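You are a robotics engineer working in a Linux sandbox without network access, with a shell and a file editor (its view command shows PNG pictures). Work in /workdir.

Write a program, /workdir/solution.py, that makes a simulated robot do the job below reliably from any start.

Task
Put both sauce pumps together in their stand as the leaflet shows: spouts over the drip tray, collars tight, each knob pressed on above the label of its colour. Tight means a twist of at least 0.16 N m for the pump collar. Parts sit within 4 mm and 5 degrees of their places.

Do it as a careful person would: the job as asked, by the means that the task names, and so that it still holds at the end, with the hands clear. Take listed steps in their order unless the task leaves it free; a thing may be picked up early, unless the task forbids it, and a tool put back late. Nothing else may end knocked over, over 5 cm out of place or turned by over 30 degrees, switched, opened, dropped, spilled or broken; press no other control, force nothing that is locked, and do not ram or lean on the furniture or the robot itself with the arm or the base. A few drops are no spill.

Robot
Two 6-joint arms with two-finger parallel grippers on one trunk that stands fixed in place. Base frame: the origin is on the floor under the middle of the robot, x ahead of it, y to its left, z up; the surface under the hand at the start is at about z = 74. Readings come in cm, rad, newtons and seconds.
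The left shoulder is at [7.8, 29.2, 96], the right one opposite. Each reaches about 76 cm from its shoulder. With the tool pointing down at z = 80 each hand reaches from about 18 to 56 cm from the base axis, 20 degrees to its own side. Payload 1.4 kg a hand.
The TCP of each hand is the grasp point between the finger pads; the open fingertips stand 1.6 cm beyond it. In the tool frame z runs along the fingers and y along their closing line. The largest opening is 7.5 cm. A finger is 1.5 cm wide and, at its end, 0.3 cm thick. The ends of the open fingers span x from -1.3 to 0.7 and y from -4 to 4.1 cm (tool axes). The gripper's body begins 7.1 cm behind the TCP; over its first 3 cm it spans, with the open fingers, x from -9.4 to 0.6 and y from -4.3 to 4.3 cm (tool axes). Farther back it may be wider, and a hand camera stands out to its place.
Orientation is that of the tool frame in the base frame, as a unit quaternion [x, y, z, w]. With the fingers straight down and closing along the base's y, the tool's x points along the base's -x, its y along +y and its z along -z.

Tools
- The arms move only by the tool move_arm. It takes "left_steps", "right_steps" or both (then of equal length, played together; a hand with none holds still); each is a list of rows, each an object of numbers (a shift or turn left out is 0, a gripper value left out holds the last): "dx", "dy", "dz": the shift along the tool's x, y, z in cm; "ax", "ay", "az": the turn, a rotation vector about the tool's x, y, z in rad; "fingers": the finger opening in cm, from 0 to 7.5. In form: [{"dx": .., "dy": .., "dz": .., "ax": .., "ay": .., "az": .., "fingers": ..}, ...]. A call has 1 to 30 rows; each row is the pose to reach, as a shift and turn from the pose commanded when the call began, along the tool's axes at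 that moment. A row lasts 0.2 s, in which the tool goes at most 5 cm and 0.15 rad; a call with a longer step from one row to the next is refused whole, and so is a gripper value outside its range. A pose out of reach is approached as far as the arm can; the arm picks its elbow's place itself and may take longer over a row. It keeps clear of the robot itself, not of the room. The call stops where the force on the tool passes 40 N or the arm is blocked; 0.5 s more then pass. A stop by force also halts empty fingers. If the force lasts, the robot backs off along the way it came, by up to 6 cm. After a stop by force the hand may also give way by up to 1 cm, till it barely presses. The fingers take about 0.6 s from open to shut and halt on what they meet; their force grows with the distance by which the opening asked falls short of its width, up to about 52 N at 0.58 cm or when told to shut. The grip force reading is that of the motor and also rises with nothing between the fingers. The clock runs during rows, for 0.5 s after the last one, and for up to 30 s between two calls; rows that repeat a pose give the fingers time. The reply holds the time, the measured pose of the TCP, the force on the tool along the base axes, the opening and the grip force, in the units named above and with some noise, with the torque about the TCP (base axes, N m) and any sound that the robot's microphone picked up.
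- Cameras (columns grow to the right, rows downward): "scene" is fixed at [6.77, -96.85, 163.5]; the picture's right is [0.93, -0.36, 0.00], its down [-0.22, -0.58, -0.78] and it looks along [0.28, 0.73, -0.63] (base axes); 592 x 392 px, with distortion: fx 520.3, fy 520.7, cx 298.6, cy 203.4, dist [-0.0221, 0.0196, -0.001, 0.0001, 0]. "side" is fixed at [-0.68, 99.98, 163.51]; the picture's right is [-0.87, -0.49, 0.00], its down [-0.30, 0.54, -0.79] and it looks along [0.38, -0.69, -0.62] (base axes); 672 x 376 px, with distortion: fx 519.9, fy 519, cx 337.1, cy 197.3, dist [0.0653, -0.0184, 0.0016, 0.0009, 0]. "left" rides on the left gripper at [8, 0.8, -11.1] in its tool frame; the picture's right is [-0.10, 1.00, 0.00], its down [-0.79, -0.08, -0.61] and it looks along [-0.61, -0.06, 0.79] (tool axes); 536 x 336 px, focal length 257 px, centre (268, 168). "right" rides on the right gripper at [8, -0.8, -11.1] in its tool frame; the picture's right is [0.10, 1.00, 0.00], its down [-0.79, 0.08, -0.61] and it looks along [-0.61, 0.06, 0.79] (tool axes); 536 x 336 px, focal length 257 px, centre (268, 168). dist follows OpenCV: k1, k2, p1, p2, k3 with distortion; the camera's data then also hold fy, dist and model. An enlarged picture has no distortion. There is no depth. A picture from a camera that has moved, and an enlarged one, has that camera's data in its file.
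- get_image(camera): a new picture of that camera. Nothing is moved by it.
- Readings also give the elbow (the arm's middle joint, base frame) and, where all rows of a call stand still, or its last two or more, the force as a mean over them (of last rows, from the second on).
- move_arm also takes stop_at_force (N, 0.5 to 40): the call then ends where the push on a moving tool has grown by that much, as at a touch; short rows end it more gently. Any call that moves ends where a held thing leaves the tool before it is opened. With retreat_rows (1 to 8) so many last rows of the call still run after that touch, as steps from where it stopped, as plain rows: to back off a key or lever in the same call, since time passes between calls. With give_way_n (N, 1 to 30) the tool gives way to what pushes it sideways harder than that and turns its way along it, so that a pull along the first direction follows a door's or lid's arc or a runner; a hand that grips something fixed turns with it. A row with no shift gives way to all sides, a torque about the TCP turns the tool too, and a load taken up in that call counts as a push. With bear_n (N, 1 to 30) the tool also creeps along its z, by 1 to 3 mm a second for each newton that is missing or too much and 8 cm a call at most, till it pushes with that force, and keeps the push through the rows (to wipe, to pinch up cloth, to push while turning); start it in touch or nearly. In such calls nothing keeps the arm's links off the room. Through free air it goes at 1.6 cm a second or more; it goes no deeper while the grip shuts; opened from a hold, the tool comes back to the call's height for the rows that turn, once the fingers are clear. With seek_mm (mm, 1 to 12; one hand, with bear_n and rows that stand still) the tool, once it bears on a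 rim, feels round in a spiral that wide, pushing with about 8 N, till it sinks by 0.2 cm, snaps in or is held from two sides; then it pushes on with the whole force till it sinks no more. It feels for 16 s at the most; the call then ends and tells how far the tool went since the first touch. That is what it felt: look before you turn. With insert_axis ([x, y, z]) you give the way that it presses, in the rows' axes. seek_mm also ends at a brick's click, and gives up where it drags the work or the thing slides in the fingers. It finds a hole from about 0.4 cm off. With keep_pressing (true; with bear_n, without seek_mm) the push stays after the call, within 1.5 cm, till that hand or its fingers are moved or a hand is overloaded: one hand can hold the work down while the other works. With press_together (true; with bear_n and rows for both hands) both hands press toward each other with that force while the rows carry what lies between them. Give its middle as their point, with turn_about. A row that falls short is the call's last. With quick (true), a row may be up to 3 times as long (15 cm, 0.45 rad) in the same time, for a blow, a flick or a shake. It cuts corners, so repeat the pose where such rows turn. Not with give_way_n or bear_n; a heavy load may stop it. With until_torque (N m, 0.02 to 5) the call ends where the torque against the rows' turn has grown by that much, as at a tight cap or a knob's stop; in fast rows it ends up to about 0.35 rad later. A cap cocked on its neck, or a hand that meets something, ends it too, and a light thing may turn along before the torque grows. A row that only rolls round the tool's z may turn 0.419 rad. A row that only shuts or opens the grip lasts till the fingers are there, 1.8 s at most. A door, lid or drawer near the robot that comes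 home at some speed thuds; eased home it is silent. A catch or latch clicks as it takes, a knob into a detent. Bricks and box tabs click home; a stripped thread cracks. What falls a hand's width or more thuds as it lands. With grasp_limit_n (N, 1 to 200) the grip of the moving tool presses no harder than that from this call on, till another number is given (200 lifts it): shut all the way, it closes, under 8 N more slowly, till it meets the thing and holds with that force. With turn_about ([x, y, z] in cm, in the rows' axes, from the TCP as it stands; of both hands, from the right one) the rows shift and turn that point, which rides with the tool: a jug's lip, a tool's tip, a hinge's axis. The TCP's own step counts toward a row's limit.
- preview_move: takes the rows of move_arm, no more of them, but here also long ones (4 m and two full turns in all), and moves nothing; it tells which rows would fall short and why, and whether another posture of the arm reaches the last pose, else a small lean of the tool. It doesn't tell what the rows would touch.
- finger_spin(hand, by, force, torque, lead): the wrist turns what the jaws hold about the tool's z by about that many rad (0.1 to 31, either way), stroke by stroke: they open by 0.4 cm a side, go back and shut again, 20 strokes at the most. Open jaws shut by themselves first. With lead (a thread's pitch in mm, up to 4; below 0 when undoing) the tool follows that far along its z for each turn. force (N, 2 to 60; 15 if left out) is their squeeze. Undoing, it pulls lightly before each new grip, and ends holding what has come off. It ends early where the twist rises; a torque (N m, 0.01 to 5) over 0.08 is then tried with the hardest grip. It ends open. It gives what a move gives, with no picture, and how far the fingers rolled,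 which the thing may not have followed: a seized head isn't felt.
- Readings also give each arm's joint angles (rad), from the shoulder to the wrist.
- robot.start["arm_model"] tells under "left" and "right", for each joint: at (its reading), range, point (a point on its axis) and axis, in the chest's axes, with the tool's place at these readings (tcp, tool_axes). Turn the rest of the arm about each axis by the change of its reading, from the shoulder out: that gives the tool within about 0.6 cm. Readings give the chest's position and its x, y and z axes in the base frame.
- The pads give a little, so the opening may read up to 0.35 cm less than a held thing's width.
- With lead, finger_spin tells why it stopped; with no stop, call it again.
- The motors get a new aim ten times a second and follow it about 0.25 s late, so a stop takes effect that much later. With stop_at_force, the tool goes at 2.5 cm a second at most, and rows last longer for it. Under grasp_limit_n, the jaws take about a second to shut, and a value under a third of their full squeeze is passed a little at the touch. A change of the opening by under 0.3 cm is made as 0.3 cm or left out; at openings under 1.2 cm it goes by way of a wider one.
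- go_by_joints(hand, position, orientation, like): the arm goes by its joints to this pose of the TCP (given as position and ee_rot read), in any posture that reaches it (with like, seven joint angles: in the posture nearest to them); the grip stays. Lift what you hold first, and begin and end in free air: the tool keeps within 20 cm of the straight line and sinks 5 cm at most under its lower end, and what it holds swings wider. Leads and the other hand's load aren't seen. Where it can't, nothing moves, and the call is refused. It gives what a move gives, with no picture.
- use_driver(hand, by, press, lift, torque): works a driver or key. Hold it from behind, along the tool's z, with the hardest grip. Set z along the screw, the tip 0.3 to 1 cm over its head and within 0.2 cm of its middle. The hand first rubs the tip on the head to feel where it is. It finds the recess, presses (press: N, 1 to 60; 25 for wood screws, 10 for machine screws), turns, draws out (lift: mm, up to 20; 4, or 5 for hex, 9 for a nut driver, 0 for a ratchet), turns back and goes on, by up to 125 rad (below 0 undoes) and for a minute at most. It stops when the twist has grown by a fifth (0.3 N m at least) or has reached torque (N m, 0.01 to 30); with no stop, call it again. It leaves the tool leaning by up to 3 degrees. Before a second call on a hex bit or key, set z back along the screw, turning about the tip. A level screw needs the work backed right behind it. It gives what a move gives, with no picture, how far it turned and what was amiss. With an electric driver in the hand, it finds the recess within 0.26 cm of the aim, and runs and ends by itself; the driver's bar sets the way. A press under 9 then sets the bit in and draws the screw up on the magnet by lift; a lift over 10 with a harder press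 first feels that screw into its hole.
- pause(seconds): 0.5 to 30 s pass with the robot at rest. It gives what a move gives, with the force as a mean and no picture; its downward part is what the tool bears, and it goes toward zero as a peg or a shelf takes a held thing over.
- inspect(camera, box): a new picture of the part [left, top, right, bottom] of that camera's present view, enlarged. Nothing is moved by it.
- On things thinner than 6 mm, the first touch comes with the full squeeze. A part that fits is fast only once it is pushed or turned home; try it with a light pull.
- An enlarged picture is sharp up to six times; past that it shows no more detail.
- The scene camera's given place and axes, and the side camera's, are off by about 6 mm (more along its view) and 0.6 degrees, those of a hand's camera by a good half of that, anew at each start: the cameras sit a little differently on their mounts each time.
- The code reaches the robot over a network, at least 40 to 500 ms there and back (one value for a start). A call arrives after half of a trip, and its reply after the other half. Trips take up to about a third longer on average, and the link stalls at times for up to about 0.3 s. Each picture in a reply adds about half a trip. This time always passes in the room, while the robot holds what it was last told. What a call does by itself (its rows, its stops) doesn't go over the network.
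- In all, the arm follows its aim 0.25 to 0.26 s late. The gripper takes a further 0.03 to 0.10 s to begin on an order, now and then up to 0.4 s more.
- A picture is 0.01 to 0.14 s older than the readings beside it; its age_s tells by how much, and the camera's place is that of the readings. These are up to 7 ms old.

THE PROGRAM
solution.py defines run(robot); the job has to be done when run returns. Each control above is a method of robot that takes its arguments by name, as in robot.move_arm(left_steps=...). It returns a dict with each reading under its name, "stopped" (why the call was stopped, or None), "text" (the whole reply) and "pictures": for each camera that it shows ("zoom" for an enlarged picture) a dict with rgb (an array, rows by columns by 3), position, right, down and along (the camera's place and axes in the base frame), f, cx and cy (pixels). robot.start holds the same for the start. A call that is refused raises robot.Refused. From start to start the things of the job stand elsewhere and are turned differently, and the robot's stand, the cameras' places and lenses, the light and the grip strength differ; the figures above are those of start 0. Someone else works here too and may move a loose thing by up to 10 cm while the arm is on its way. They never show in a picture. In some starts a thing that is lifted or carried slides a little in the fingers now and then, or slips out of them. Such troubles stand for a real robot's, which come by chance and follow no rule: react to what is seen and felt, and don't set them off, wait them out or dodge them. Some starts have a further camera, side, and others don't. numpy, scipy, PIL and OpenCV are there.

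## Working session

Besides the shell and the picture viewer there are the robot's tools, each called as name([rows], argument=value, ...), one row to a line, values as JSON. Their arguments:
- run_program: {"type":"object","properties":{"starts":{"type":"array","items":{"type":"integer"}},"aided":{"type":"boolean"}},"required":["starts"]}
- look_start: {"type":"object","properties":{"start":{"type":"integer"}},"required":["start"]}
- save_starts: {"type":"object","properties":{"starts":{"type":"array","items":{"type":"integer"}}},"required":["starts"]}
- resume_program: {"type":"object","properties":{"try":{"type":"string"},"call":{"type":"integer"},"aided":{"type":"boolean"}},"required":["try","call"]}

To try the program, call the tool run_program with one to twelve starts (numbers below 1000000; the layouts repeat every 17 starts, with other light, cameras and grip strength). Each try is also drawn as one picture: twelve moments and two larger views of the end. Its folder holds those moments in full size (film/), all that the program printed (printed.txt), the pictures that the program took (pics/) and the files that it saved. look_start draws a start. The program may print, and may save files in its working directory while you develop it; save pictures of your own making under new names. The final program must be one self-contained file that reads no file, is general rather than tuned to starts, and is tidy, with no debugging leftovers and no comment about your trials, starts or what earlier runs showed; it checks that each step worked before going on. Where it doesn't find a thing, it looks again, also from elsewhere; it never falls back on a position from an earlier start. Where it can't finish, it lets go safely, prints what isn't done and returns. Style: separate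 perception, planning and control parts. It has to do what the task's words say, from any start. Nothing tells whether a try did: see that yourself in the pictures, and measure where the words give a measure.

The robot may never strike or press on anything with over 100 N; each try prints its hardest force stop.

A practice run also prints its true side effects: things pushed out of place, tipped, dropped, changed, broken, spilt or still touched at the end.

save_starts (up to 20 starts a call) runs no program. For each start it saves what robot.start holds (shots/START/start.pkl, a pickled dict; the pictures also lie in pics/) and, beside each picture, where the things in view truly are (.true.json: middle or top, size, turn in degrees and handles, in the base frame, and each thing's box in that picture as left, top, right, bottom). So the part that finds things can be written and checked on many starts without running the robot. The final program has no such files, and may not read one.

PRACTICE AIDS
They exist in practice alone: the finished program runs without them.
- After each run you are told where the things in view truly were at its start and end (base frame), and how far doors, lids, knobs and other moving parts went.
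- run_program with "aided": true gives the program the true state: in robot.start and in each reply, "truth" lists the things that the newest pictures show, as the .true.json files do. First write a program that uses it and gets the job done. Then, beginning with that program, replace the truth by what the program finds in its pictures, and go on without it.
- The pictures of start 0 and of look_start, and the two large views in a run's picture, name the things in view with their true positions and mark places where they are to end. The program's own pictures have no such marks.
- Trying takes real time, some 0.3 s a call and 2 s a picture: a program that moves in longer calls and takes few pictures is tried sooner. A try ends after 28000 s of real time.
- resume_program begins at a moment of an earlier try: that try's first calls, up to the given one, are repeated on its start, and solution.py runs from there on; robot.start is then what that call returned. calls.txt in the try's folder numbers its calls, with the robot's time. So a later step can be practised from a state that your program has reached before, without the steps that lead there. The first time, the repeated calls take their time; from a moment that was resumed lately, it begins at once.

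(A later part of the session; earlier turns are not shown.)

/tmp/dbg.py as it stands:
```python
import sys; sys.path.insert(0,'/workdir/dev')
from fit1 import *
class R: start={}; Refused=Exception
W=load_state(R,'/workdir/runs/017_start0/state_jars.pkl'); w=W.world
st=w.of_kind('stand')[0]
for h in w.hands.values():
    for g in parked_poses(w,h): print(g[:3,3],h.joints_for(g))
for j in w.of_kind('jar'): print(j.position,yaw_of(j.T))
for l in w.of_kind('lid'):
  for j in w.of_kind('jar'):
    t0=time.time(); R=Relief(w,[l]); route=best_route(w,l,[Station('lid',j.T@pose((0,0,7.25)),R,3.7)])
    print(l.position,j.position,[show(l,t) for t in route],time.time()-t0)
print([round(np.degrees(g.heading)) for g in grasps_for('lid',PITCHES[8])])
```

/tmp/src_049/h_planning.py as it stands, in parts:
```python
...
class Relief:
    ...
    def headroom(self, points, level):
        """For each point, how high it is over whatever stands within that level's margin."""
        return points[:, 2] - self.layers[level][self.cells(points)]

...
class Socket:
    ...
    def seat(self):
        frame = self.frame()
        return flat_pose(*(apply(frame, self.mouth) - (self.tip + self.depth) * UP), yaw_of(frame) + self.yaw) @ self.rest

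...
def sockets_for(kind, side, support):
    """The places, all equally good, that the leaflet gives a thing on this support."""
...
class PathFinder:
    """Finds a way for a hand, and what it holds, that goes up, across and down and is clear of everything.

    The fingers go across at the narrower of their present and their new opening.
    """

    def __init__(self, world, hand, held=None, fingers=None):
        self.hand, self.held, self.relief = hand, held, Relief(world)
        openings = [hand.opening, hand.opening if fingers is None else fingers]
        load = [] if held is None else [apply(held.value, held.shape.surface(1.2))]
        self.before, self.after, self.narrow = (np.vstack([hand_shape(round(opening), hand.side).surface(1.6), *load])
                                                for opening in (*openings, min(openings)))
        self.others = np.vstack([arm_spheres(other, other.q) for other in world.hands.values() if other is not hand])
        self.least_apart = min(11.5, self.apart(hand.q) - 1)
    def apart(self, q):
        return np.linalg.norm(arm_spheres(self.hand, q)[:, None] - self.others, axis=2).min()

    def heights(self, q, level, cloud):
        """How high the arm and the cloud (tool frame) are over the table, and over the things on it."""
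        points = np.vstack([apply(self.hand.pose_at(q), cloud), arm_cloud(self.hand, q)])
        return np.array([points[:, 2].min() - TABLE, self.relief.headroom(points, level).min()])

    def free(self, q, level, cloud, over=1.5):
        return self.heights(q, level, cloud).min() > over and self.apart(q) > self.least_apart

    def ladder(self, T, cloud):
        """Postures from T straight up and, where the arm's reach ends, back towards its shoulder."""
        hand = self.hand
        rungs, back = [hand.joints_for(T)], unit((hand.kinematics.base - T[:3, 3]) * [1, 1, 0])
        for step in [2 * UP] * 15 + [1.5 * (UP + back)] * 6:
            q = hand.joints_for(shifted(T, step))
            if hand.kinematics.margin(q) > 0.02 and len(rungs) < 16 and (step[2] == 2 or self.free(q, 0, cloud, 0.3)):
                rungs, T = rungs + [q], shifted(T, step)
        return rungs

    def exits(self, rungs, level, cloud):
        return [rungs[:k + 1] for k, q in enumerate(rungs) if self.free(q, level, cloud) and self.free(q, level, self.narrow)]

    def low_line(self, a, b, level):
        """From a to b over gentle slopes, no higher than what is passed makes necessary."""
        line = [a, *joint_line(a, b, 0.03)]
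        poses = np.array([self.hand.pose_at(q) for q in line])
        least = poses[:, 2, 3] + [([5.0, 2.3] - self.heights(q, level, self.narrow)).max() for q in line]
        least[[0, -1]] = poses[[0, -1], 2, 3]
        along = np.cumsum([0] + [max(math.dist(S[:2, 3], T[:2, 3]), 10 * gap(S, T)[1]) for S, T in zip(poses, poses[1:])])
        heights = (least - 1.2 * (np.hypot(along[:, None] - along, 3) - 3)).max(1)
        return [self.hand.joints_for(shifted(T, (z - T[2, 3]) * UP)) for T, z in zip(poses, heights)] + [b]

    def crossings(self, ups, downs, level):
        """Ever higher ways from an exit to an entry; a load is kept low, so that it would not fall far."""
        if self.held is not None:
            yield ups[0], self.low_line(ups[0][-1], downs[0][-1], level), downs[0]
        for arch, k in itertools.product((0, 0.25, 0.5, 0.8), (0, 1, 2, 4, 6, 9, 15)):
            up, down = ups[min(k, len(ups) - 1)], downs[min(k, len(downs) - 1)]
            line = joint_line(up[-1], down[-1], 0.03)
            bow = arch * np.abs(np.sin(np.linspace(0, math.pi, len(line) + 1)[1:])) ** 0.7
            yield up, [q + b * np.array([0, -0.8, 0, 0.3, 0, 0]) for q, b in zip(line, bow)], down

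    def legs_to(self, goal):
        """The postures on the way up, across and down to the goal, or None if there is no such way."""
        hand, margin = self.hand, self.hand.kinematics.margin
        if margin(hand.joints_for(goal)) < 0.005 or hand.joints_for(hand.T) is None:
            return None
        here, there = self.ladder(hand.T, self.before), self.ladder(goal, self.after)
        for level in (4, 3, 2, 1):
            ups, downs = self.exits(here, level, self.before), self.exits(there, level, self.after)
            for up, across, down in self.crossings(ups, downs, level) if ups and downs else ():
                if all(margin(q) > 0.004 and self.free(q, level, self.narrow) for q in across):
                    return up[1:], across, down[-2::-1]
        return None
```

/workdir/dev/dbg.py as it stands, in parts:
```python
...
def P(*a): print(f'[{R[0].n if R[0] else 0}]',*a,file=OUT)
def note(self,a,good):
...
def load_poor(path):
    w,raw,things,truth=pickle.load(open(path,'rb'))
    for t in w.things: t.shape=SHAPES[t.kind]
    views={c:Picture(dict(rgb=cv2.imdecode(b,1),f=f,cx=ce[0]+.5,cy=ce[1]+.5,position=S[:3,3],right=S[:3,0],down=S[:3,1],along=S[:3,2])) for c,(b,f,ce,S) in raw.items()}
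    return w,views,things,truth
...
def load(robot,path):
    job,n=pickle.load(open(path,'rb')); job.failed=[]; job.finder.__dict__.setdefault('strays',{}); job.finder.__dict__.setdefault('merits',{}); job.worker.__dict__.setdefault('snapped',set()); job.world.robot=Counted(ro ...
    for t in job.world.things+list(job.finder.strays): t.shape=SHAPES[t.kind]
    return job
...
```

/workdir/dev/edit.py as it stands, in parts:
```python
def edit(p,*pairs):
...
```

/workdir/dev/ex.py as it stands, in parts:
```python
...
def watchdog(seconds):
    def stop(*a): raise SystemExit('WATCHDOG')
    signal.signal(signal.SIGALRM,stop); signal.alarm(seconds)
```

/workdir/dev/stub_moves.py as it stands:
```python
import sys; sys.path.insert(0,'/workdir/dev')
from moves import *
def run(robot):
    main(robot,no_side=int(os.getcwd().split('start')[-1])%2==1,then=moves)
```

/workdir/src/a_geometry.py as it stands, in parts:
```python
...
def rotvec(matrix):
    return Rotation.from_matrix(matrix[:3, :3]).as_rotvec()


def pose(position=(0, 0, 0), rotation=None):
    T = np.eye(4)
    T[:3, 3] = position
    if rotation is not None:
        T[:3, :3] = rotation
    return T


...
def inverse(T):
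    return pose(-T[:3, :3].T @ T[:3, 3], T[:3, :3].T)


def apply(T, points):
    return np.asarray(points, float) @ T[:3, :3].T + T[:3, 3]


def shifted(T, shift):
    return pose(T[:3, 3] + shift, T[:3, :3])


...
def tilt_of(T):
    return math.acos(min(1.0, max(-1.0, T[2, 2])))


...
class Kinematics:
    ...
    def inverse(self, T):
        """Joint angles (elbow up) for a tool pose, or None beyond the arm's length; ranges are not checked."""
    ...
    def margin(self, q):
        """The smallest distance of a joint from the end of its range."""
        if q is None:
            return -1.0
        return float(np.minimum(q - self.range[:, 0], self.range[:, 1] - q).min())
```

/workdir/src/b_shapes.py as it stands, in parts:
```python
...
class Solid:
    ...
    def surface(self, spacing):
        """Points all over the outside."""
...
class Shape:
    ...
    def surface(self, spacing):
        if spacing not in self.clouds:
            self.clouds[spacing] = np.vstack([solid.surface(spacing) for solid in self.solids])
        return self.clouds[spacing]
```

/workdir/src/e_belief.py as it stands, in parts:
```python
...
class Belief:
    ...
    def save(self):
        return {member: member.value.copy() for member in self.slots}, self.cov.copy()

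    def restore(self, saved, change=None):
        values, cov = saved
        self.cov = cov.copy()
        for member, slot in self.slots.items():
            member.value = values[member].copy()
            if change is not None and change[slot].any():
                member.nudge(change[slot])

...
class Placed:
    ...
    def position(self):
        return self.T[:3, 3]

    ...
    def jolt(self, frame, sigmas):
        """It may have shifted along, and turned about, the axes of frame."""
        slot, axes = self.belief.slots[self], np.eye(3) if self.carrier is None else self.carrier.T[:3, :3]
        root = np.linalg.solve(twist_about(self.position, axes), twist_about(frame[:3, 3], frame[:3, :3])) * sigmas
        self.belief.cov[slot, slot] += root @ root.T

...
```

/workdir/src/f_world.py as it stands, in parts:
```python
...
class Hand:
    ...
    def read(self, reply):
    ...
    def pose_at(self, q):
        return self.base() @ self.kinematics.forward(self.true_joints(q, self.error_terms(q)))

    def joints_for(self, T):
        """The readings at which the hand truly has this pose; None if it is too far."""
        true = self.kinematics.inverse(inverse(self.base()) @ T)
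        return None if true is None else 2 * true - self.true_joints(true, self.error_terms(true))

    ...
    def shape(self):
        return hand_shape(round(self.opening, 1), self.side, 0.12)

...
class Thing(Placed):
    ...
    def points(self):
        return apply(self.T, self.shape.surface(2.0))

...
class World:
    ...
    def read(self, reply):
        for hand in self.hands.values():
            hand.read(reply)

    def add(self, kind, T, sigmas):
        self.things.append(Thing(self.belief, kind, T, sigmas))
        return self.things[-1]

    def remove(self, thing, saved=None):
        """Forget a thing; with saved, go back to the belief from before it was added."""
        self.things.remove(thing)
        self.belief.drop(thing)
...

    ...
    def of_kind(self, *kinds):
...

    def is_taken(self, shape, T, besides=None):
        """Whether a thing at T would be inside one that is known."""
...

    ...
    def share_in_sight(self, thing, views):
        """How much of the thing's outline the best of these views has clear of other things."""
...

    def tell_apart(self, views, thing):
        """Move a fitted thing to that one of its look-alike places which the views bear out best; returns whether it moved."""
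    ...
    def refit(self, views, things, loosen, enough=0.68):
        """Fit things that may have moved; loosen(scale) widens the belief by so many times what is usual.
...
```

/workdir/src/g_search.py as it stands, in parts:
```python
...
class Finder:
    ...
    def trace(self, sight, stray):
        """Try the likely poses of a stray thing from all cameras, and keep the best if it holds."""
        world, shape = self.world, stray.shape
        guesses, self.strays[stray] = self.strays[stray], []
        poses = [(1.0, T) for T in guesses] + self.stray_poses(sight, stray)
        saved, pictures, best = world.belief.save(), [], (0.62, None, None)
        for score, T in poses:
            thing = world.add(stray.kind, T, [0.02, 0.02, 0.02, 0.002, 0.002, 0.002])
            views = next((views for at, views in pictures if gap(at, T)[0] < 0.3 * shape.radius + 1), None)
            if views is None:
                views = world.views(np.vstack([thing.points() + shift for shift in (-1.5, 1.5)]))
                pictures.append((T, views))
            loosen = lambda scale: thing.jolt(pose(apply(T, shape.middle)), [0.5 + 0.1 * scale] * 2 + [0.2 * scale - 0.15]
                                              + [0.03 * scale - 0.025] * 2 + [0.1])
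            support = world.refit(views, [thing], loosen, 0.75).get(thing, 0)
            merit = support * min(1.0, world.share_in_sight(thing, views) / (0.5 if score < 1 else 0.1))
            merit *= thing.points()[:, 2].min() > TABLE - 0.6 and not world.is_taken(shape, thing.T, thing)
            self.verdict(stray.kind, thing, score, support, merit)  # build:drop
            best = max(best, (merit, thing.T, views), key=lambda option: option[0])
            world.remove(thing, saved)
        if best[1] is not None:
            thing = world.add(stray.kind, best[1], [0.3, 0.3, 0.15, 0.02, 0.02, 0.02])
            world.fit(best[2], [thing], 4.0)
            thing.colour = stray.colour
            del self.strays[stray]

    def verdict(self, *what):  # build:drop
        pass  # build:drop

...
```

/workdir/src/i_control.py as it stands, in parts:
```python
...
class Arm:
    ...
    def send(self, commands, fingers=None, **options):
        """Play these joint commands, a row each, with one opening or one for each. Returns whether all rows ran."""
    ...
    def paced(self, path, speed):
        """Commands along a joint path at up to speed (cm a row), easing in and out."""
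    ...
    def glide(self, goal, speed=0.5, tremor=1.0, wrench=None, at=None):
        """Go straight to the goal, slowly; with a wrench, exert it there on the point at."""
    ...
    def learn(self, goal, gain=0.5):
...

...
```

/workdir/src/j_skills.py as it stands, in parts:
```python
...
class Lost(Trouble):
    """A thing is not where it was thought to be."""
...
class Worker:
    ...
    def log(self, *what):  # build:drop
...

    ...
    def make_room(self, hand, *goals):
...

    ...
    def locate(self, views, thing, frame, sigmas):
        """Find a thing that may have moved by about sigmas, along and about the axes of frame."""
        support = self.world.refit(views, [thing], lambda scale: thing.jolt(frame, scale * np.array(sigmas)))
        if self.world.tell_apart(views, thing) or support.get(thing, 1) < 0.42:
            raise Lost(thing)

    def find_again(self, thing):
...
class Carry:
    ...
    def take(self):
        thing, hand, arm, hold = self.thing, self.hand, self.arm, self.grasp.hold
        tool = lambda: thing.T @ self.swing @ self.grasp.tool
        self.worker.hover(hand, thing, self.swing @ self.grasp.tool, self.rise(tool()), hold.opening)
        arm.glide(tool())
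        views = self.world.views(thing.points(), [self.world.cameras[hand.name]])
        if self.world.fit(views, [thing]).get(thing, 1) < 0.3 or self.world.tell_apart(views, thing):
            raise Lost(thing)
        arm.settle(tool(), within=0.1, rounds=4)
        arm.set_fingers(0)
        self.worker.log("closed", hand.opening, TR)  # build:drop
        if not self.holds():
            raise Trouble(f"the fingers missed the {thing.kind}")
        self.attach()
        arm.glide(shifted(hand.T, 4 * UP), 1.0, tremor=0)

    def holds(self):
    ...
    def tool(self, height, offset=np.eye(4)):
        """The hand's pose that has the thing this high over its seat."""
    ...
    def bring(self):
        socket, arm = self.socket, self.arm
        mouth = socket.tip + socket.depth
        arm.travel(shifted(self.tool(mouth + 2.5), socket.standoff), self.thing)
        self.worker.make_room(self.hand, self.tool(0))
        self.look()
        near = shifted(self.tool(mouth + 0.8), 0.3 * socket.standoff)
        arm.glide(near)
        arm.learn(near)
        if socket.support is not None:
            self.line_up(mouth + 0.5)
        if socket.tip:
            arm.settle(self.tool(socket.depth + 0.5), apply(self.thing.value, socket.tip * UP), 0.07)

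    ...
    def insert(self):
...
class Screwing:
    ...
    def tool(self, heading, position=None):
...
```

```bash
cd /workdir && sed -n 1,200p dev/dbg.py | cut -c1-220; cat dev/moves.py
```

```text
"""dev hooks for the whole job"""
import os; os.environ.setdefault('OPENBLAS_NUM_THREADS','1')
import sys,time,pickle,signal,traceback; sys.path[:0]=['/workdir/src','/workdir/dev']
import j_skills,k_job
from k_job import *
from models import from_truth
from ex import watchdog
cv2.setNumThreads(1); np.set_printoptions(precision=2,suppress=True,linewidth=250)
N=[0]; R=[None]; T0=time.time(); TR=j_skills.TR
OUT=open('log.txt','a',buffering=1) if 'runs' in os.getcwd() else sys.stdout
def P(*a): print(f'[{R[0].n if R[0] else 0}]',*a,file=OUT)
def note(self,a,good):
    if not a.views or not a.things: return
    N[0]+=1; ims=[]
    for c,pic in a.views.items():
        im=pic.rgb[...,::-1].copy()
        for (cc,t),o in a.outlines.items():
            for p in o.pixels if cc is c else (): cv2.circle(im,tuple(np.rint(p*16).astype(int)),11,(0,255,0) if good else (0,0,255),-1,cv2.LINE_AA,4)
        ims.append(cv2.resize(im,(im.shape[1]*336//im.shape[0],336),interpolation=cv2.INTER_AREA))
    cv2.imwrite(f'v{R[0].n:04d}_{N[0]:04d}.jpg',np.hstack(ims),[1,80])
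    name=lambda t:getattr(t,'kind','fing')[:4]
    P(f'     v{N[0]} {"".join(c.name[:2] for c in a.views)} s{a.score:.2f} u{a.surprise:.1f}','' if good else 'REJ',' '.join(name(t)+'/'.join('%.0f'%(100*m) for (c,tt),m in a.met.items() if tt is t) for t in list(a.suppo
def audit(world):
    """compare the belief with the truth, where there is one"""
    out=[]
    for t in world.things:
        c=[x for x in R[0].truth or () if x['name'].endswith(t.kind) and any(k in x['name'] for k in('pump','sauce','drip')) and t.kind in CENTRE]
        if c and R[0].n-R[0].told<6:
            p=apply(t.T,CENTRE[t.kind]); x=min(c,key=lambda x:np.linalg.norm(p-x['centre'])); d=x['centre']-p
            if np.linalg.norm(d)<12: out.append((t,d,x))
    return out
CENTRE=dict(jar=(0,0,4),lid=(-1.85,0,2.8),barrel=(0,0,5.05),plunger=(0,0,6.7),tray=(0,0,.9),collar=(0,0,1.4),knob=(0,0,1.5))
_locate=Worker.locate
def locate(s,views,thing,*a):
    try: _locate(s,views,thing,*a)
    finally:
        A=audit(s.world); off=np.median([d for _,d,_ in A],0) if len(A)>2 else 0
        for t,d,x in A:
            if t is thing: P('     truth' if np.linalg.norm(d-off)<.35 else 'OFF TRUTH',t.kind,(d-off),'tilt',x.get('tilt'),round(np.degrees(tilt_of(t.T))))
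Worker.locate=locate
World.note=note
_refit=World.refit; DUMPS=[0]
def refit(s,views,things,loosen,*a):
    before=s.belief.save(); sup=_refit(s,views,things,loosen,*a)
    if min(sup.values(),default=1)<.6 and DUMPS[0]<6 and R[0] and not a:
        DUMPS[0]+=1; after=s.belief.save(); s.belief.restore(before); r=s.robot; s.robot=None; g=s.ground; s.ground=None
        for t in s.things: t.shape=None
        raw={c:(cv2.imencode('.png',p.rgb)[1],p.f,p.centre,p.stated) for c,p in views.items()}
        pickle.dump((s,raw,things,R[0].truth),open(f'poor_{R[0].n:04d}_{DUMPS[0]}.pkl','wb')); s.robot=r; s.ground=g
        for t in s.things: t.shape=SHAPES[t.kind]
        s.belief.restore(after)
    return sup
World.refit=refit
def load_poor(path):
    w,raw,things,truth=pickle.load(open(path,'rb'))
    for t in w.things: t.shape=SHAPES[t.kind]
    views={c:Picture(dict(rgb=cv2.imdecode(b,1),f=f,cx=ce[0]+.5,cy=ce[1]+.5,position=S[:3,3],right=S[:3,0],down=S[:3,1],along=S[:3,2])) for c,(b,f,ce,S) in raw.items()}
    return w,views,things,truth
def _log(s,*a):
    if a[0]=='MOVE':
        _,t,tr=a; S=tr.socket.seat()
        a=('MOVE',t.kind,t.position.round(),round(np.degrees(yaw_of(t.T))),'tilt',round(np.degrees(tilt_of(t.T))),'cost %.1f'%tr.cost,tr.hand.name,'p',round(np.degrees(tr.pick.pitch)),'h',round(np.degrees(wrap(yaw_of(t.T
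    P(*a) if str(a[0]).isupper() else P('  ',*a)
    if a[0]=='TROUBLE': print(R[0].n,*a)
Worker.log=_log
def _trace(s,k,sh,tu,miss):
    if k==0: TR.clear()
    TR.append(round(10*float(miss),1))
Arm.trace=_trace
Finder.verdict=lambda s,kind,thing,score,rough,fine:P('   FOUND' if fine>.6 else '   no   ',kind,thing.position.round(1),'tilt %.0f %.2f %.2f %.2f'%(np.degrees(tilt_of(thing.T)),score,rough,fine))
class Counted:
    def __init__(s,robot,n=0): s._r=robot; s.n=n; s.start=robot.start; s.Refused=robot.Refused; s.truth=robot.start.get('truth'); s.told=n; R[0]=s
    def __getattr__(s,name):
        f=getattr(s._r,name)
        def g(**k):
            r=f(**k); s.n+=1
            if r.get('truth'): s.truth=[x for x in (s.truth or ()) if s.n-s.told<2 and not any(x['name']==y['name'] and np.linalg.norm(np.subtract(x['centre'],y['centre']))<1.5 for y in r['truth'])]+r['truth']; s.told=s.
            if r.get('heard'): P('HEARD',r['heard'])
            if any('out of reach' in k for k in r): P('SHORT',[(k,r[k]) for k in r if 'out of reach' in k])
            if r.get('stopped'): P('STOP',r['stopped'][:150])
            return r
        return g
def draw_ground(w,name='ground.png'):
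    Rf=Relief(w); h=np.clip((Rf.layers[0]-74)*9,0,255).astype(np.uint8); im=cv2.applyColorMap(h,cv2.COLORMAP_JET); im[(h==0)&~Rf.table]=0
    cv2.imwrite(name,im[::-1,::-1])
def checkpoint(job,name):
    w=job.world; r=w.robot; w.robot=None; c=job.carry; job.carry=None
    if name=='explored': draw_ground(w)
    for a in job.worker.arms.values(): a.reply={k:v for k,v in a.reply.items() if k not in('pictures','truth')}
    for t in w.things+list(job.finder.strays): t.shape=None
    pickle.dump((job,r.n),open(f'state_{r.n:04d}_{name}.pkl','wb')); w.robot=r; job.carry=c
    for t in w.things+list(job.finder.strays): t.shape=SHAPES[t.kind]
    P('SAVED',name)
    if name in STOP: raise SystemExit
STOP=set()
Job.checkpoint=checkpoint
def load(robot,path):
    job,n=pickle.load(open(path,'rb')); job.failed=[]; job.finder.__dict__.setdefault('strays',{}); job.finder.__dict__.setdefault('merits',{}); job.worker.__dict__.setdefault('snapped',set()); job.world.robot=Counted(ro
    for t in job.world.things+list(job.finder.strays): t.shape=SHAPES[t.kind]
    return job
def main(robot,state=None,limit=2400,no_side=False,then=None):
    watchdog(limit)
    if state: job=load(robot,state)
    else:
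        if no_side: robot.start['pictures'].pop('side',None)
        job=Job(Counted(robot))
    try:
        (then(job) if then else job.steps() if state else job.do()); print('DONE',R[0].n,round(time.time()-T0),round(time.process_time()))
    except Trouble as e:
        P(traceback.format_exc()); job.give_up(e)
    except SystemExit as e: print('EXIT',e,R[0].n)
"""whole job, with the belief of a thing shifted (as if someone had moved it) before most first picks"""
from dbg import *
_choose=Job.choose; DONE=set(); RNG=[None]
def choose(job,kind,side,seat):
    thing=_choose(job,kind,side,seat); w=job.world; rng=RNG[0]
    if (kind,side) not in DONE and kind!='plunger' and not w.floor_at(thing.position):
        DONE.add((kind,side)); true=thing.T.copy(); relief=Relief(w,[thing]); hands=list(w.hands.values())
        for _ in range(20):
            a=rng.uniform(0,2*np.pi); size=rng.uniform(1.5,8)
            if kind in('tray','jar','lid'): a=yaw_of(true)+np.pi/2*(1+2*rng.integers(2) if kind=='tray' else rng.integers(4))+rng.normal()*.1
            T=shifted(true,size*np.array([np.cos(a),np.sin(a),0]))
            if relief.headroom(apply(T,thing.shape.surface(1.)),1).min()<-.3 or T[0,3]<25: continue
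            if Station(kind,T,relief).least_cost(hands)<3:
                thing.value=T; P('SHIFTED',kind,(T-true)[:2,3]); break
    return thing
Job.choose=choose
def moves(job):
    RNG[0]=np.random.default_rng(int(os.getcwd().split('start')[-1])); job.do()
```

```bash
cd /workdir && cat > solution.py <<'EOF'
import sys; sys.path.insert(0,'/workdir/dev')
from dbg import *
def run(robot):
    watchdog(200)
    job=load(robot,'/workdir/runs/054_start165/state_0202_jar-1.pkl')
    w,views,things,truth=load_poor('/workdir/runs/054_start165/poor_0236_2.pkl')
    w.robot=job.world.robot; w.ground=job.world.ground
    hand=w.hands['right']; old=job.worker.arms[job.world.hands['right']]
    w.read(robot.start)
    arm=Arm(w,hand); print('old bias',old.bias*1000)
    lid=[t for t in w.things if t.carrier is hand][0]
    jar=min(w.of_kind('jar'),key=lambda t:t.position[1])
    print(hand.T[:3,3],lid.position,np.degrees(rotvec(lid.T)),jar.position)
    s=sockets_for('lid',-1,jar)[0]
    goal=shifted(s.seat(),(s.tip+s.depth+2.5)*UP)@inverse(lid.value)
    pf=PathFinder(w,hand,lid); legs=pf.legs_to(goal)
    print([len(l) for l in legs])
    path=np.array([hand.q,*itertools.chain(*legs)])
    cmds=arm.paced(path[1:],2.5)
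    for q in cmds:
        T=hand.pose_at(q); pts=apply(T@lid.value,lid.shape.surface(1.0))
        print(T[:3,3],'low %.1f'%pts[:,2].min(),'ymax %.1f'%pts[:,1].max(),'head %.1f'%pf.relief.headroom(pts,0).min(),'tilt %.0f'%np.degrees(tilt_of(T@lid.value)),q)
    for k in range(0,len(cmds),2):
        arm.send(cmds[k:k+2]); q=cmds[min(k+1,len(cmds)-1)]
        print(k,hand.T[:3,3]-hand.pose_at(q)[:3,3],(hand.q-q)*1000,arm.reply['right_wrist_force'])
EOF
```

```text
(no output)
```

resume_program(try="054_start165", call=232, aided=true)

```text
start 165: the program ran to its end; ended at 407 s after 9 calls; force stops 0; side effects: pump lid1 is still touched; picture: runs/056_start165/film.png
truly, at the start (base frame, cm): sauce jar middle [67.3, 12.8, 78.0], turned -106.0 degrees; pump lid middle [67.4, 29.0, 76.8], turned -71.0 degrees; pump barrel middle [54.0, 12.9, 79.0], turned -15.0 degrees; pump plunger middle [45.5, 26.2, 81.1], turned -90.0 degrees; sauce jar middle [68.6, -22.3, 78.0], turned 178.0 degrees; pump lid middle [61.9, -36.0, 76.8], turned -94.0 degrees; pump barrel middle [37.9, 23.0, 79.0], turned 103.0 degrees; pump plunger middle [45.5, 15.2, 81.1], turned -90.0 degrees; drip tray middle [41.1, -10.9, 74.9], turned 89.0 degrees; pump collar middle [56.3, -24.0, 75.4], turned -158.0 degrees; red pump knob middle [36.2, -34.8, 75.5], turned 135.0 degrees; pump collar middle [46.0, -26.8, 75.4], turned 23.0 degrees; yellow pump knob middle [47.3, -35.8, 75.5], turned -103.0 degrees; pizza box right lid wing middle [40.9, 64.7, 74.1], turned to 0.0 degrees (shut 90.0, open 0.0); pizza box lid flap middle [51.5, 53.9, 74.1], turned to 0.0 degrees (shut 90.0, open 0.0); herb dip pot middle [54.5, 42.5, 75.1], turned -80.0 degrees
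truly, at the end (base frame, cm): sauce jar middle [61.5, 1.9, 78.4], turned -90.0 degrees; pump lid middle [67.4, 29.0, 76.8], turned -71.0 degrees; pump barrel middle [54.0, 12.9, 79.0], turned -15.0 degrees; pump plunger middle [45.5, 26.2, 81.1], turned -90.0 degrees; sauce jar middle [61.6, -8.9, 78.4], turned -90.0 degrees; pump lid middle [59.8, -9.5, 87.6], turned -90.0 degrees; pump barrel middle [37.9, 23.0, 79.0], turned 103.0 degrees; pump plunger middle [45.5, 15.2, 81.1], turned -90.0 degrees; drip tray middle [52.4, -3.4, 75.3], turned 90.0 degrees; pump collar middle [56.3, -24.0, 75.4], turned -158.0 degrees; red pump knob middle [36.2, -34.8, 75.5], turned 135.0 degrees; pump collar middle [46.0, -26.8, 75.4], turned 23.0 degrees; yellow pump knob middle [47.3, -35.8, 75.5], turned -103.0 degrees; sauce pump leaflet middle [86.5, -5.5, 87.3], turned -90.0 degrees; herb dip pot middle [54.5, 42.5, 75.1], turned -80.0 degrees; pizza box lid flap middle [51.5, 53.9, 74.1], turned to 0.0 degrees (shut 90.0, open 0.0)
truly, parts that move: pizza box right lid wing turns from 90 (shut) to 0 (open) degrees: 0 at the start, 0 to 0 on the way, 0 at the end; pizza box lid flap turns from 90 (shut) to 0 (open) degrees: 0 at the start, 0 to 0 on the way, 0 at the end
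7 -4.96]
[ 63.27 -36.15  79.14] [ 62.63 -35.86  76.42] [ 0.38  2.21 -3.83] [61.39 -8.81 74.38]
[0, 21, 0]
[ 63.27 -36.13  80.58] low 77.6 ymax -30.8 head 77.6 tilt 2 [-0.18  0.86  1.43  0.08  1.24 -0.34]
[ 63.36 -35.63  81.69] low 78.8 ymax -30.3 head 78.8 tilt 2 [-0.17  0.84  1.42  0.11  1.25 -0.33]
[ 63.66 -34.1   81.93] low 79.0 ymax -28.8 head 79.0 tilt 2 [-0.14  0.84  1.42  0.11  1.27 -0.31]
[ 63.94 -32.38  81.93] low 79.0 ymax -27.1 head 79.0 tilt 2 [-0.1   0.84  1.41  0.11  1.29 -0.29]
[ 64.18 -30.48  81.94] low 79.0 ymax -25.2 head 3.8 tilt 2 [-0.06  0.84  1.41  0.1   1.31 -0.26]
[ 64.36 -28.41  81.94] low 79.0 ymax -23.2 head 3.4 tilt 2 [-0.02  0.84  1.4   0.1   1.34 -0.23]
[ 64.46 -26.22  82.  ] low 79.0 ymax -21.0 head 3.4 tilt 2 [ 0.02  0.84  1.4   0.09  1.37 -0.21]
[ 64.48 -24.53  83.61] low 80.7 ymax -19.4 head 5.1 tilt 2 [ 0.06  0.82  1.38  0.13  1.39 -0.18]
[ 64.43 -22.85  85.28] low 82.3 ymax -17.7 head 6.7 tilt 2 [ 0.09  0.8   1.35  0.18  1.41 -0.16]
[ 64.32 -21.05  86.74] low 83.8 ymax -16.0 head 7.9 tilt 2 [ 0.13  0.78  1.33  0.21  1.43 -0.14]
[ 64.12 -19.    87.52] low 84.6 ymax -13.9 head 6.0 tilt 2 [ 0.17  0.77  1.31  0.23  1.45 -0.11]
[ 63.84 -16.94  87.53] low 84.6 ymax -11.9 head 2.3 tilt 1 [ 0.21  0.77  1.31  0.22  1.48 -0.09]
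[ 63.5  -15.05  87.51] low 84.6 ymax -10.0 head 2.3 tilt 1 [ 0.25  0.77  1.31  0.21  1.5  -0.06]
[ 63.14 -13.34  87.48] low 84.6 ymax -8.3 head 2.3 tilt 1 [ 0.28  0.77  1.32  0.2   1.52 -0.04]
[ 62.75 -11.79  87.45] low 84.6 ymax -6.8 head 2.3 tilt 1 [ 0.31  0.77  1.32  0.19  1.54 -0.02]
[ 62.35 -10.37  87.44] low 84.7 ymax -5.4 head 2.3 tilt 0 [ 0.34  0.77  1.32  0.18  1.56 -0.  ]
[61.95 -9.04 87.61] low 84.9 ymax -4.1 head 2.5 tilt 0 [0.37 0.77 1.32 0.18 1.58 0.02]
0 [-0.02 -0.4   0.2 ] [-7.03 -6.26  5.98 -5.06 -2.95 -6.41] [-0.8, -0.6, -3.2]
2 [ 0.01 -0.36  0.4 ] [ -7.36  -8.92   2.22   2.34  -5.53 -10.06] [-7.0, 0.9, -2.3]
4 [-0.19 -0.39  0.44] [ -6.05 -13.64   3.19  12.45  -1.36 -11.38] [-3.9, -0.2, -2.1]
6 [-0.29 -0.39 -0.18] [ -5.84  -6.24  13.77   0.24   1.61 -14.81] [-2.0, -0.9, -4.4]
8 [ 0.06 -0.42 -0.01] [ -5.    -0.93   0.49  -0.56   5.91 -12.63] [2.7, -0.2, -2.6]
10 [-0.08 -0.52 -0.15] [ -6.65  -2.27   7.52   1.25  -1.51 -21.57] [4.9, 0.7, -3.6]
12 [-0.12 -0.55  0.04] [ -4.7   -3.48  -0.57  16.34   9.99 -19.3 ] [6.9, 1.4, -2.4]
14 [ 0.21 -0.47  0.35] [ -3.85  -3.87  -6.68   7.5    9.83 -18.31] [10.5, 3.2, -0.7]
16 [ 0.15 -0.57  0.11] [ -6.99  -1.7   -3.1    5.95   7.1  -21.9 ] [6.4, 1.7, -0.9]
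```

```bash
cd /workdir && head -3 runs/056_start165/printed.txt | cut -c1-200; python3 - <<'EOF'
import sys,glob,pickle; sys.path.insert(0,'/workdir/dev')
from dbg import *
for f in sorted(glob.glob('/workdir/runs/054_start16[345]/state_*.pkl'))[:48]:
    job,n=pickle.load(open(f,'rb'))
    print(f[14:].ljust(50),*[(a.bias*1000).round() for a in job.worker.arms.values()])
EOF
```

```text
old bias [ 0.59 -8.73 -3.97 -5.41 -5.57 -4.96]
[ 63.27 -36.15  79.14] [ 62.63 -35.86  76.42] [ 0.38  2.21 -3.83] [61.39 -8.81 74.38]
[0, 21, 0]
054_start163/state_0037_explored.pkl               [0. 0. 0. 0. 0. 0.] [0. 0. 0. 0. 0. 0.]
054_start163/state_0088_tray0.pkl                  [ 1. -3.  1. -7.  3.  3.] [0. 0. 0. 0. 0. 0.]
054_start163/state_0145_jar1.pkl                   [-1. -9. -4. -8. -1.  3.] [0. 0. 0. 0. 0. 0.]
054_start163/state_0202_jar-1.pkl                  [-1. -9. -4. -8. -1.  3.] [ -0.  -2.  -7. -12.  -8.  -3.]
054_start163/state_0282_lid1.pkl                   [  0. -10.  -1.  -7.  -6.  -0.] [ -0.  -2.  -7. -12.  -8.  -3.]
054_start163/state_0362_lid-1.pkl                  [  0. -10.  -1.  -7.  -6.  -0.] [ -1.  -9.  -6. -15.  -2.  -2.]
054_start163/state_0430_barrel-1.pkl               [  2.  -8.  -3. -17.   4.   1.] [ -1.  -9.  -6. -15.  -2.  -2.]
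054_start163/state_0494_barrel1.pkl                [  2.  -6.  -2. -14.   2.   0.] [ -1.  -9.  -6. -15.  -2.  -2.]
054_start163/state_0531_plunger-1.pkl              [ 3. -1.  1. -8.  2.  0.] [ -1.  -9.  -6. -15.  -2.  -2.]
054_start163/state_0571_plunger1.pkl               [ 1. -0.  1. -9.  2.  2.] [ -1.  -9.  -6. -15.  -2.  -2.]
054_start163/state_0637_placed1.pkl                [ 2. -2. -1. -4.  1.  1.] [ -1.  -9.  -6. -15.  -2.  -2.]
054_start163/state_0759_collar1.pkl                [  2.  -3.   2. -12.   1.   4.] [ -1.  -9.  -6. -15.  -2.  -2.]
054_start163/state_0822_placed-1.pkl               [ 1. -4.  3. -4.  1. -1.] [ -1.  -9.  -6. -15.  -2.  -2.]
054_start163/state_1002_collar-1.pkl               [  0.  -2.   5. -14.   3.   3.] [ -1.  -9.  -6. -15.  -2.  -2.]
054_start163/state_1078_knob1.pkl                  [  3.  -0.   6. -10.   3.   2.] [ -1.  -9.  -6. -15.  -2.  -2.]
054_start163/state_1137_knob-1.pkl                 [  3.  -0.   6. -10.   3.   2.] [-2.  3. -4.  2. -3. -1.]
054_start164/state_0041_explored.pkl               [0. 0. 0. 0. 0. 0.] [0. 0. 0. 0. 0. 0.]
054_start164/state_0136_tray0.pkl                  [-0. -4. -3.  2. -0.  1.] [-0. -4. -5. -6.  0.  0.]
054_start164/state_0199_jar1.pkl                   [  1. -10.  -8. -12.   3.   2.] [-0. -4. -5. -6.  0.  0.]
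054_start164/state_0265_jar-1.pkl                  [  1. -10.  -8. -12.   3.   2.] [ -0.  -6.  -4. -11.  -1.   2.]
054_start164/state_0355_lid1.pkl                   [-1. -6. -2. -5. -1.  1.] [-0. -4. -5. -7. -1.  2.]
054_start164/state_0450_lid-1.pkl                  [-1. -6. -2. -5. -1.  1.] [ 1. -7. -6. -9.  4.  2.]
054_start164/state_0517_barrel-1.pkl               [-1. -6. -2. -5. -1.  1.] [ 0. -6. -8. -9.  0.  0.]
054_start164/state_0587_barrel1.pkl                [-1. -6. -2. -5. -1.  1.] [  2.   1. -10.  -7.   4.   3.]
054_start164/state_0635_plunger-1.pkl              [-1. -6. -2. -5. -1.  1.] [ 2. -3. -2. -2.  3.  2.]
054_start164/state_0681_plunger1.pkl               [-1. -6.  2. -6.  0.  2.] [ 2. -3. -2. -2.  3.  2.]
054_start164/state_0754_placed1.pkl                [-1. -6.  2. -6.  0.  2.] [ 3. -0. -8.  0.  4.  5.]
054_start164/state_0927_collar1.pkl                [-1. -6.  2. -6.  0.  2.] [ 1. -4. -4.  9.  2.  1.]
054_start164/state_1002_placed-1.pkl               [-1. -6.  2. -6.  0.  2.] [  0.  -2. -10.   3.  -0.   2.]
054_start164/state_1134_collar-1.pkl               [-1. -6.  2. -6.  0.  2.] [-1. -3. -3.  0.  0.  0.]
054_start164/state_1230_knob-1.pkl                 [ 0. -3. -4.  0. -1.  1.] [-1. -4. -3. -1.  2.  2.]
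054_start164/state_1310_knob1.pkl                  [ 0. -3. -4.  0. -1.  1.] [ 0.  0. -1.  0.  1.  1.]
054_start165/state_0037_explored.pkl               [0. 0. 0. 0. 0. 0.] [0. 0. 0. 0. 0. 0.]
054_start165/state_0092_tray0.pkl                  [0. 0. 0. 0. 0. 0.] [ 1. -4. -3. -5.  4.  3.]
054_start165/state_0145_jar1.pkl                   [ -2.  -2. -12.  -9.   1.   2.] [ 1. -4. -3. -5.  4.  3.]
054_start165/state_0202_jar-1.pkl                  [ -2.  -2. -12.  -9.   1.   2.] [ 1. -9. -4. -5. -6. -5.]
054_start165/state_0328_lid-1.pkl                  [ -2.  -2. -12.  -9.   1.   2.] [  0. -10. -12.  -6.  -0.   0.]
054_start165/state_0383_lid1.pkl                   [ -2.  -7. -11.  -9.   2.   1.] [  0. -10. -12.  -6.  -0.   0.]
054_start165/state_0451_barrel-1.pkl               [ -2.  -7. -11.  -9.   2.   1.] [  2.   0. -15.  -8.   4.  -1.]
054_start165/state_0514_barrel1.pkl                [ -2.  -5. -12.  -8.   3.   1.] [  2.   0. -15.  -8.   4.  -1.]
054_start165/state_0557_plunger-1.pkl              [ -2.  -5. -12.  -8.   3.   1.] [ 2.  2. -6. -1.  0. -1.]
054_start165/state_0600_plunger1.pkl               [-1.  3. -9. -0. -2. -1.] [ 2.  2. -6. -1.  0. -1.]
054_start165/state_0656_placed1.pkl                [-1.  3. -9. -0. -2. -1.] [ 0. -2. -7.  0.  4. -1.]
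054_start165/state_0811_collar1.pkl                [  1.   4.  -9. -13.   3.   0.] [ 0. -2. -7.  0.  4. -1.]
054_start165/state_0877_placed-1.pkl               [  1.   4.  -9. -13.   3.   0.] [ 0. -1. -9. -1.  1. -0.]
054_start165/state_1000_collar-1.pkl               [  1.   4.  -9. -13.   3.   0.] [  1.  -0. -13.  11.   1.  -1.]
054_start165/state_1062_knob1.pkl                  [  1.   4.  -9. -13.   3.   0.] [  0.   2. -11.   2.  -1.   1.]
054_start165/state_1223_knob-1.pkl                 [  1.   4.  -9. -13.   3.   0.] [  1.  -3. -11.   6.   3.  -1.]
```

```bash
cd /workdir && cp -r src /tmp/src_054 && cat > /tmp/e.py <<'EOF'
import sys; sys.path.insert(0,'/workdir/dev')
from edit import edit
edit('src/g_search.py',
(('''        saved, pictures, best = world.belief.save(), [], (0.62, None, None)''','''    def verdict('''),
'''        thing = world.add(stray.kind, stray.T, [0.02, 0.02, 0.02, 0.002, 0.002, 0.002])
        saved, pictures = world.belief.save(), []
        best = (0.62, saved)
        for score, T in poses:
            world.belief.restore(saved)
            thing.value = T.copy()
            views = next((views for at, views in pictures if gap(at, T)[0] < 0.3 * shape.radius + 1), None)
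            if views is None:
                views = world.views(np.vstack([thing.points() + shift for shift in (-1.5, 1.5)]))
                pictures.append((T, views))
            loosen = lambda scale: thing.jolt(pose(apply(T, shape.middle)), [0.5 + 0.1 * scale] * 2 + [0.2 * scale - 0.15]
                                              + [0.03 * scale - 0.025] * 2 + [0.1])
            support = world.refit(views, [thing], loosen, 0.75).get(thing, 0)
            merit = support * min(1.0, world.share_in_sight(thing, views) / (0.5 if score < 1 else 0.1))
            merit *= thing.points()[:, 2].min() > TABLE - 0.35 and not world.is_taken(shape, thing.T, thing)
            self.verdict(stray.kind, thing, score, support, merit)  # build:drop
            best = max(best, (merit, world.belief.save()), key=lambda option: option[0])
        world.belief.restore(best[1])
        if best[1] is saved:
            world.remove(thing)
        else:
            thing.colour = stray.colour
            del self.strays[stray]

'''))
EOF
cat dev/edit.py
```

```text
def edit(p,*pairs):
    p='/workdir/'+p; s=open(p).read()
    for a,b in pairs:
        if isinstance(a,tuple):
            i=s.index(a[0]); j=s.index(a[1],i) if a[1] else len(s); s=s[:i]+b+s[j:]
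        else:
            assert s.count(a)==1,(s.count(a),a); s=s.replace(a,b)
    open(p,'w').write(s)
```

```bash
cd /workdir && cat >> /tmp/e.py <<'EOF'
edit('src/j_skills.py',
('''        support = self.world.refit(views, [thing], lambda scale: thing.jolt(frame, scale * np.array(sigmas)))
        if self.world.tell_apart(views, thing) or support.get(thing, 1) < 0.42:
            raise Lost(thing)
''','''        before = self.world.belief.save()
        if self.world.refit(views, [thing], lambda scale: thing.jolt(frame, scale * np.array(sigmas))).get(thing, 1) < 0.42:
            self.world.belief.restore(before)
            raise Lost(thing)
        if self.world.tell_apart(views, thing):
            raise Lost(thing)
'''),
('''        arm.glide(shifted(hand.T, 4 * UP), 1.0, tremor=0)
''','''        lifted = shifted(hand.T, 4 * UP)
        arm.glide(lifted, 1.0, tremor=0)
        self.worker.log("lifted", (hand.T - lifted)[:3, 3], 1000 * (arm.joints_for(lifted) - hand.q))  # build:drop
        arm.learn(lifted)
'''),
('''        self.worker.make_room(self.hand, self.tool(0))
''','''        self.worker.log("arrived", (self.hand.T - shifted(self.tool(mouth + 2.5), socket.standoff))[:3, 3])  # build:drop
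        self.worker.make_room(self.hand, self.tool(0))
'''))
edit('src/h_planning.py',
('''    The fingers go across at the narrower of their present and their new opening.
    """
''','''    The fingers go across at the narrower of their present and their new opening. A soft arm passes lower than it is
    told to, so the way keeps the widest of these gaps that it can: a level of the relief sideways, and cm upwards.
    """

    GAPS = ((4, 2.7), (4, 1.5), (3, 1.5), (2, 1.5), (1, 1.5))
'''),
('''    def free(self, q, level, cloud, over=1.5):
        return self.heights(q, level, cloud).min() > over and self.apart(q) > self.least_apart
''','''    def free(self, q, cloud, level, over):
        return self.heights(q, level, cloud).min() > over and self.apart(q) > self.least_apart
'''),
('self.free(q, 0, cloud, 0.3)','self.free(q, cloud, 0, 0.3)'),
('''    def exits(self, rungs, level, cloud):
        return [rungs[:k + 1] for k, q in enumerate(rungs) if self.free(q, level, cloud) and self.free(q, level, self.narrow)]

    def low_line(self, a, b, level):''','''    def exits(self, rungs, cloud, gaps):
        return [rungs[:k + 1] for k, q in enumerate(rungs) if self.free(q, cloud, *gaps) and self.free(q, self.narrow, *gaps)]

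    def low_line(self, a, b, level, over):'''),
('[5.0, 2.3] - self','[5.0, over + 0.6] - self'),
('(least - 1.2 * (np.hypot','(least - 1.0 * (np.hypot'),
('def crossings(self, ups, downs, level):','def crossings(self, ups, downs, gaps):'),
('downs[0][-1], level), downs[0]','downs[0][-1], *gaps), downs[0]'),
('''        for level in (4, 3, 2, 1):
            ups, downs = self.exits(here, level, self.before), self.exits(there, level, self.after)
            for up, across, down in self.crossings(ups, downs, level) if ups and downs else ():
                if all(margin(q) > 0.004 and self.free(q, level, self.narrow) for q in across):''',
'''        for gaps in self.GAPS:
            ups, downs = self.exits(here, self.before, gaps), self.exits(there, self.after, gaps)
            for up, across, down in self.crossings(ups, downs, gaps) if ups and downs else ():
                if all(margin(q) > 0.004 and self.free(q, self.narrow, *gaps) for q in across):
                    self.note(gaps, up, across, down)  # build:drop'''))
EOF
python3 /tmp/e.py && python3 - <<'EOF'
import sys; sys.path.insert(0,'/workdir/dev')
from edit import edit
edit('src/h_planning.py',('(least - 1.0 * (np.hypot(along[:, None] - along, 3) - 3))','(least - np.hypot(along[:, None] - along, 3) + 3)'),
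('''    def legs_to(self, goal):''','''    def note(self, *what):  # build:drop
        pass  # build:drop

    def legs_to(self, goal):'''))
edit('dev/dbg.py',('Arm.trace=_trace\n','''Arm.trace=_trace
def _way(s,gaps,up,across,down):
    z=[s.hand.pose_at(q)[2,3] for q in [s.hand.q,*across,down[0]]]
    P('   way',getattr(s.held,'kind','empty'),gaps,len(up),len(down),'z %.0f %.0f %.0f'%(z[0],max(z),z[-1]))
PathFinder.note=_way
'''))
EOF
grep -n "\.free(\|\.exits(" src/*.py dev/*.py | cut -c1-140; python3 dev/build.py && python3 dev/unused.py; cp dev/stub_moves.py solution.py
```

```text
src/h_planning.py:535:            if hand.kinematics.margin(q) > 0.02 and len(rungs) < 16 and (step[2] == 2 or self.free(q, cloud, 0, 0.3)):
src/h_planning.py:540:        return [rungs[:k + 1] for k, q in enumerate(rungs) if self.free(q, cloud, *gaps) and self.free(q, self.narrow,
src/h_planning.py:572:            ups, downs = self.exits(here, self.before, gaps), self.exits(there, self.after, gaps)
src/h_planning.py:574:                if all(margin(q) > 0.004 and self.free(q, self.narrow, *gaps) for q in across):
dev/fallback_049.py:2008:            if hand.kinematics.margin(q) > 0.02 and len(rungs) < 16 and (step[2] == 2 or self.free(q, 0, cloud, 0.3
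dev/fallback_049.py:2013:        return [rungs[:k + 1] for k, q in enumerate(rungs) if self.free(q, level, cloud) and self.free(q, level, se
dev/fallback_049.py:2042:            ups, downs = self.exits(here, level, self.before), self.exits(there, level, self.after)
dev/fallback_049.py:2044:                if all(margin(q) > 0.004 and self.free(q, level, self.narrow) for q in across):
dev/fallback_050.py:2001:            if hand.kinematics.margin(q) > 0.02 and len(rungs) < 16 and (step[2] == 2 or self.free(q, 0, cloud, 0.3
dev/fallback_050.py:2006:        return [rungs[:k + 1] for k, q in enumerate(rungs) if self.free(q, level, cloud) and self.free(q, level, se
dev/fallback_050.py:2035:            ups, downs = self.exits(here, level, self.before), self.exits(there, level, self.after)
dev/fallback_050.py:2037:                if all(margin(q) > 0.004 and self.free(q, level, self.narrow) for q in across):
dev/fallback_051.py:2001:            if hand.kinematics.margin(q) > 0.02 and len(rungs) < 16 and (step[2] == 2 or self.free(q, 0, cloud, 0.3
dev/fallback_051.py:2006:        return [rungs[:k + 1] for k, q in enumerate(rungs) if self.free(q, level, cloud) and self.free(q, level, se
dev/fallback_051.py:2035:            ups, downs = self.exits(here, level, self.before), self.exits(there, level, self.after)
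dev/fallback_051.py:2037:                if all(margin(q) > 0.004 and self.free(q, level, self.narrow) for q in across):
2939 lines
unused: []
long lines []
['                print(f"Setback: {reason}.")', '            print(f"The hands could not be drawn back: {further}.")', '        print(f"Stopped: {trouble}. Not done: {\', \'.join(self.open_steps) or \'the last check\'}.")', '        print("Both pumps are put together.")']
```

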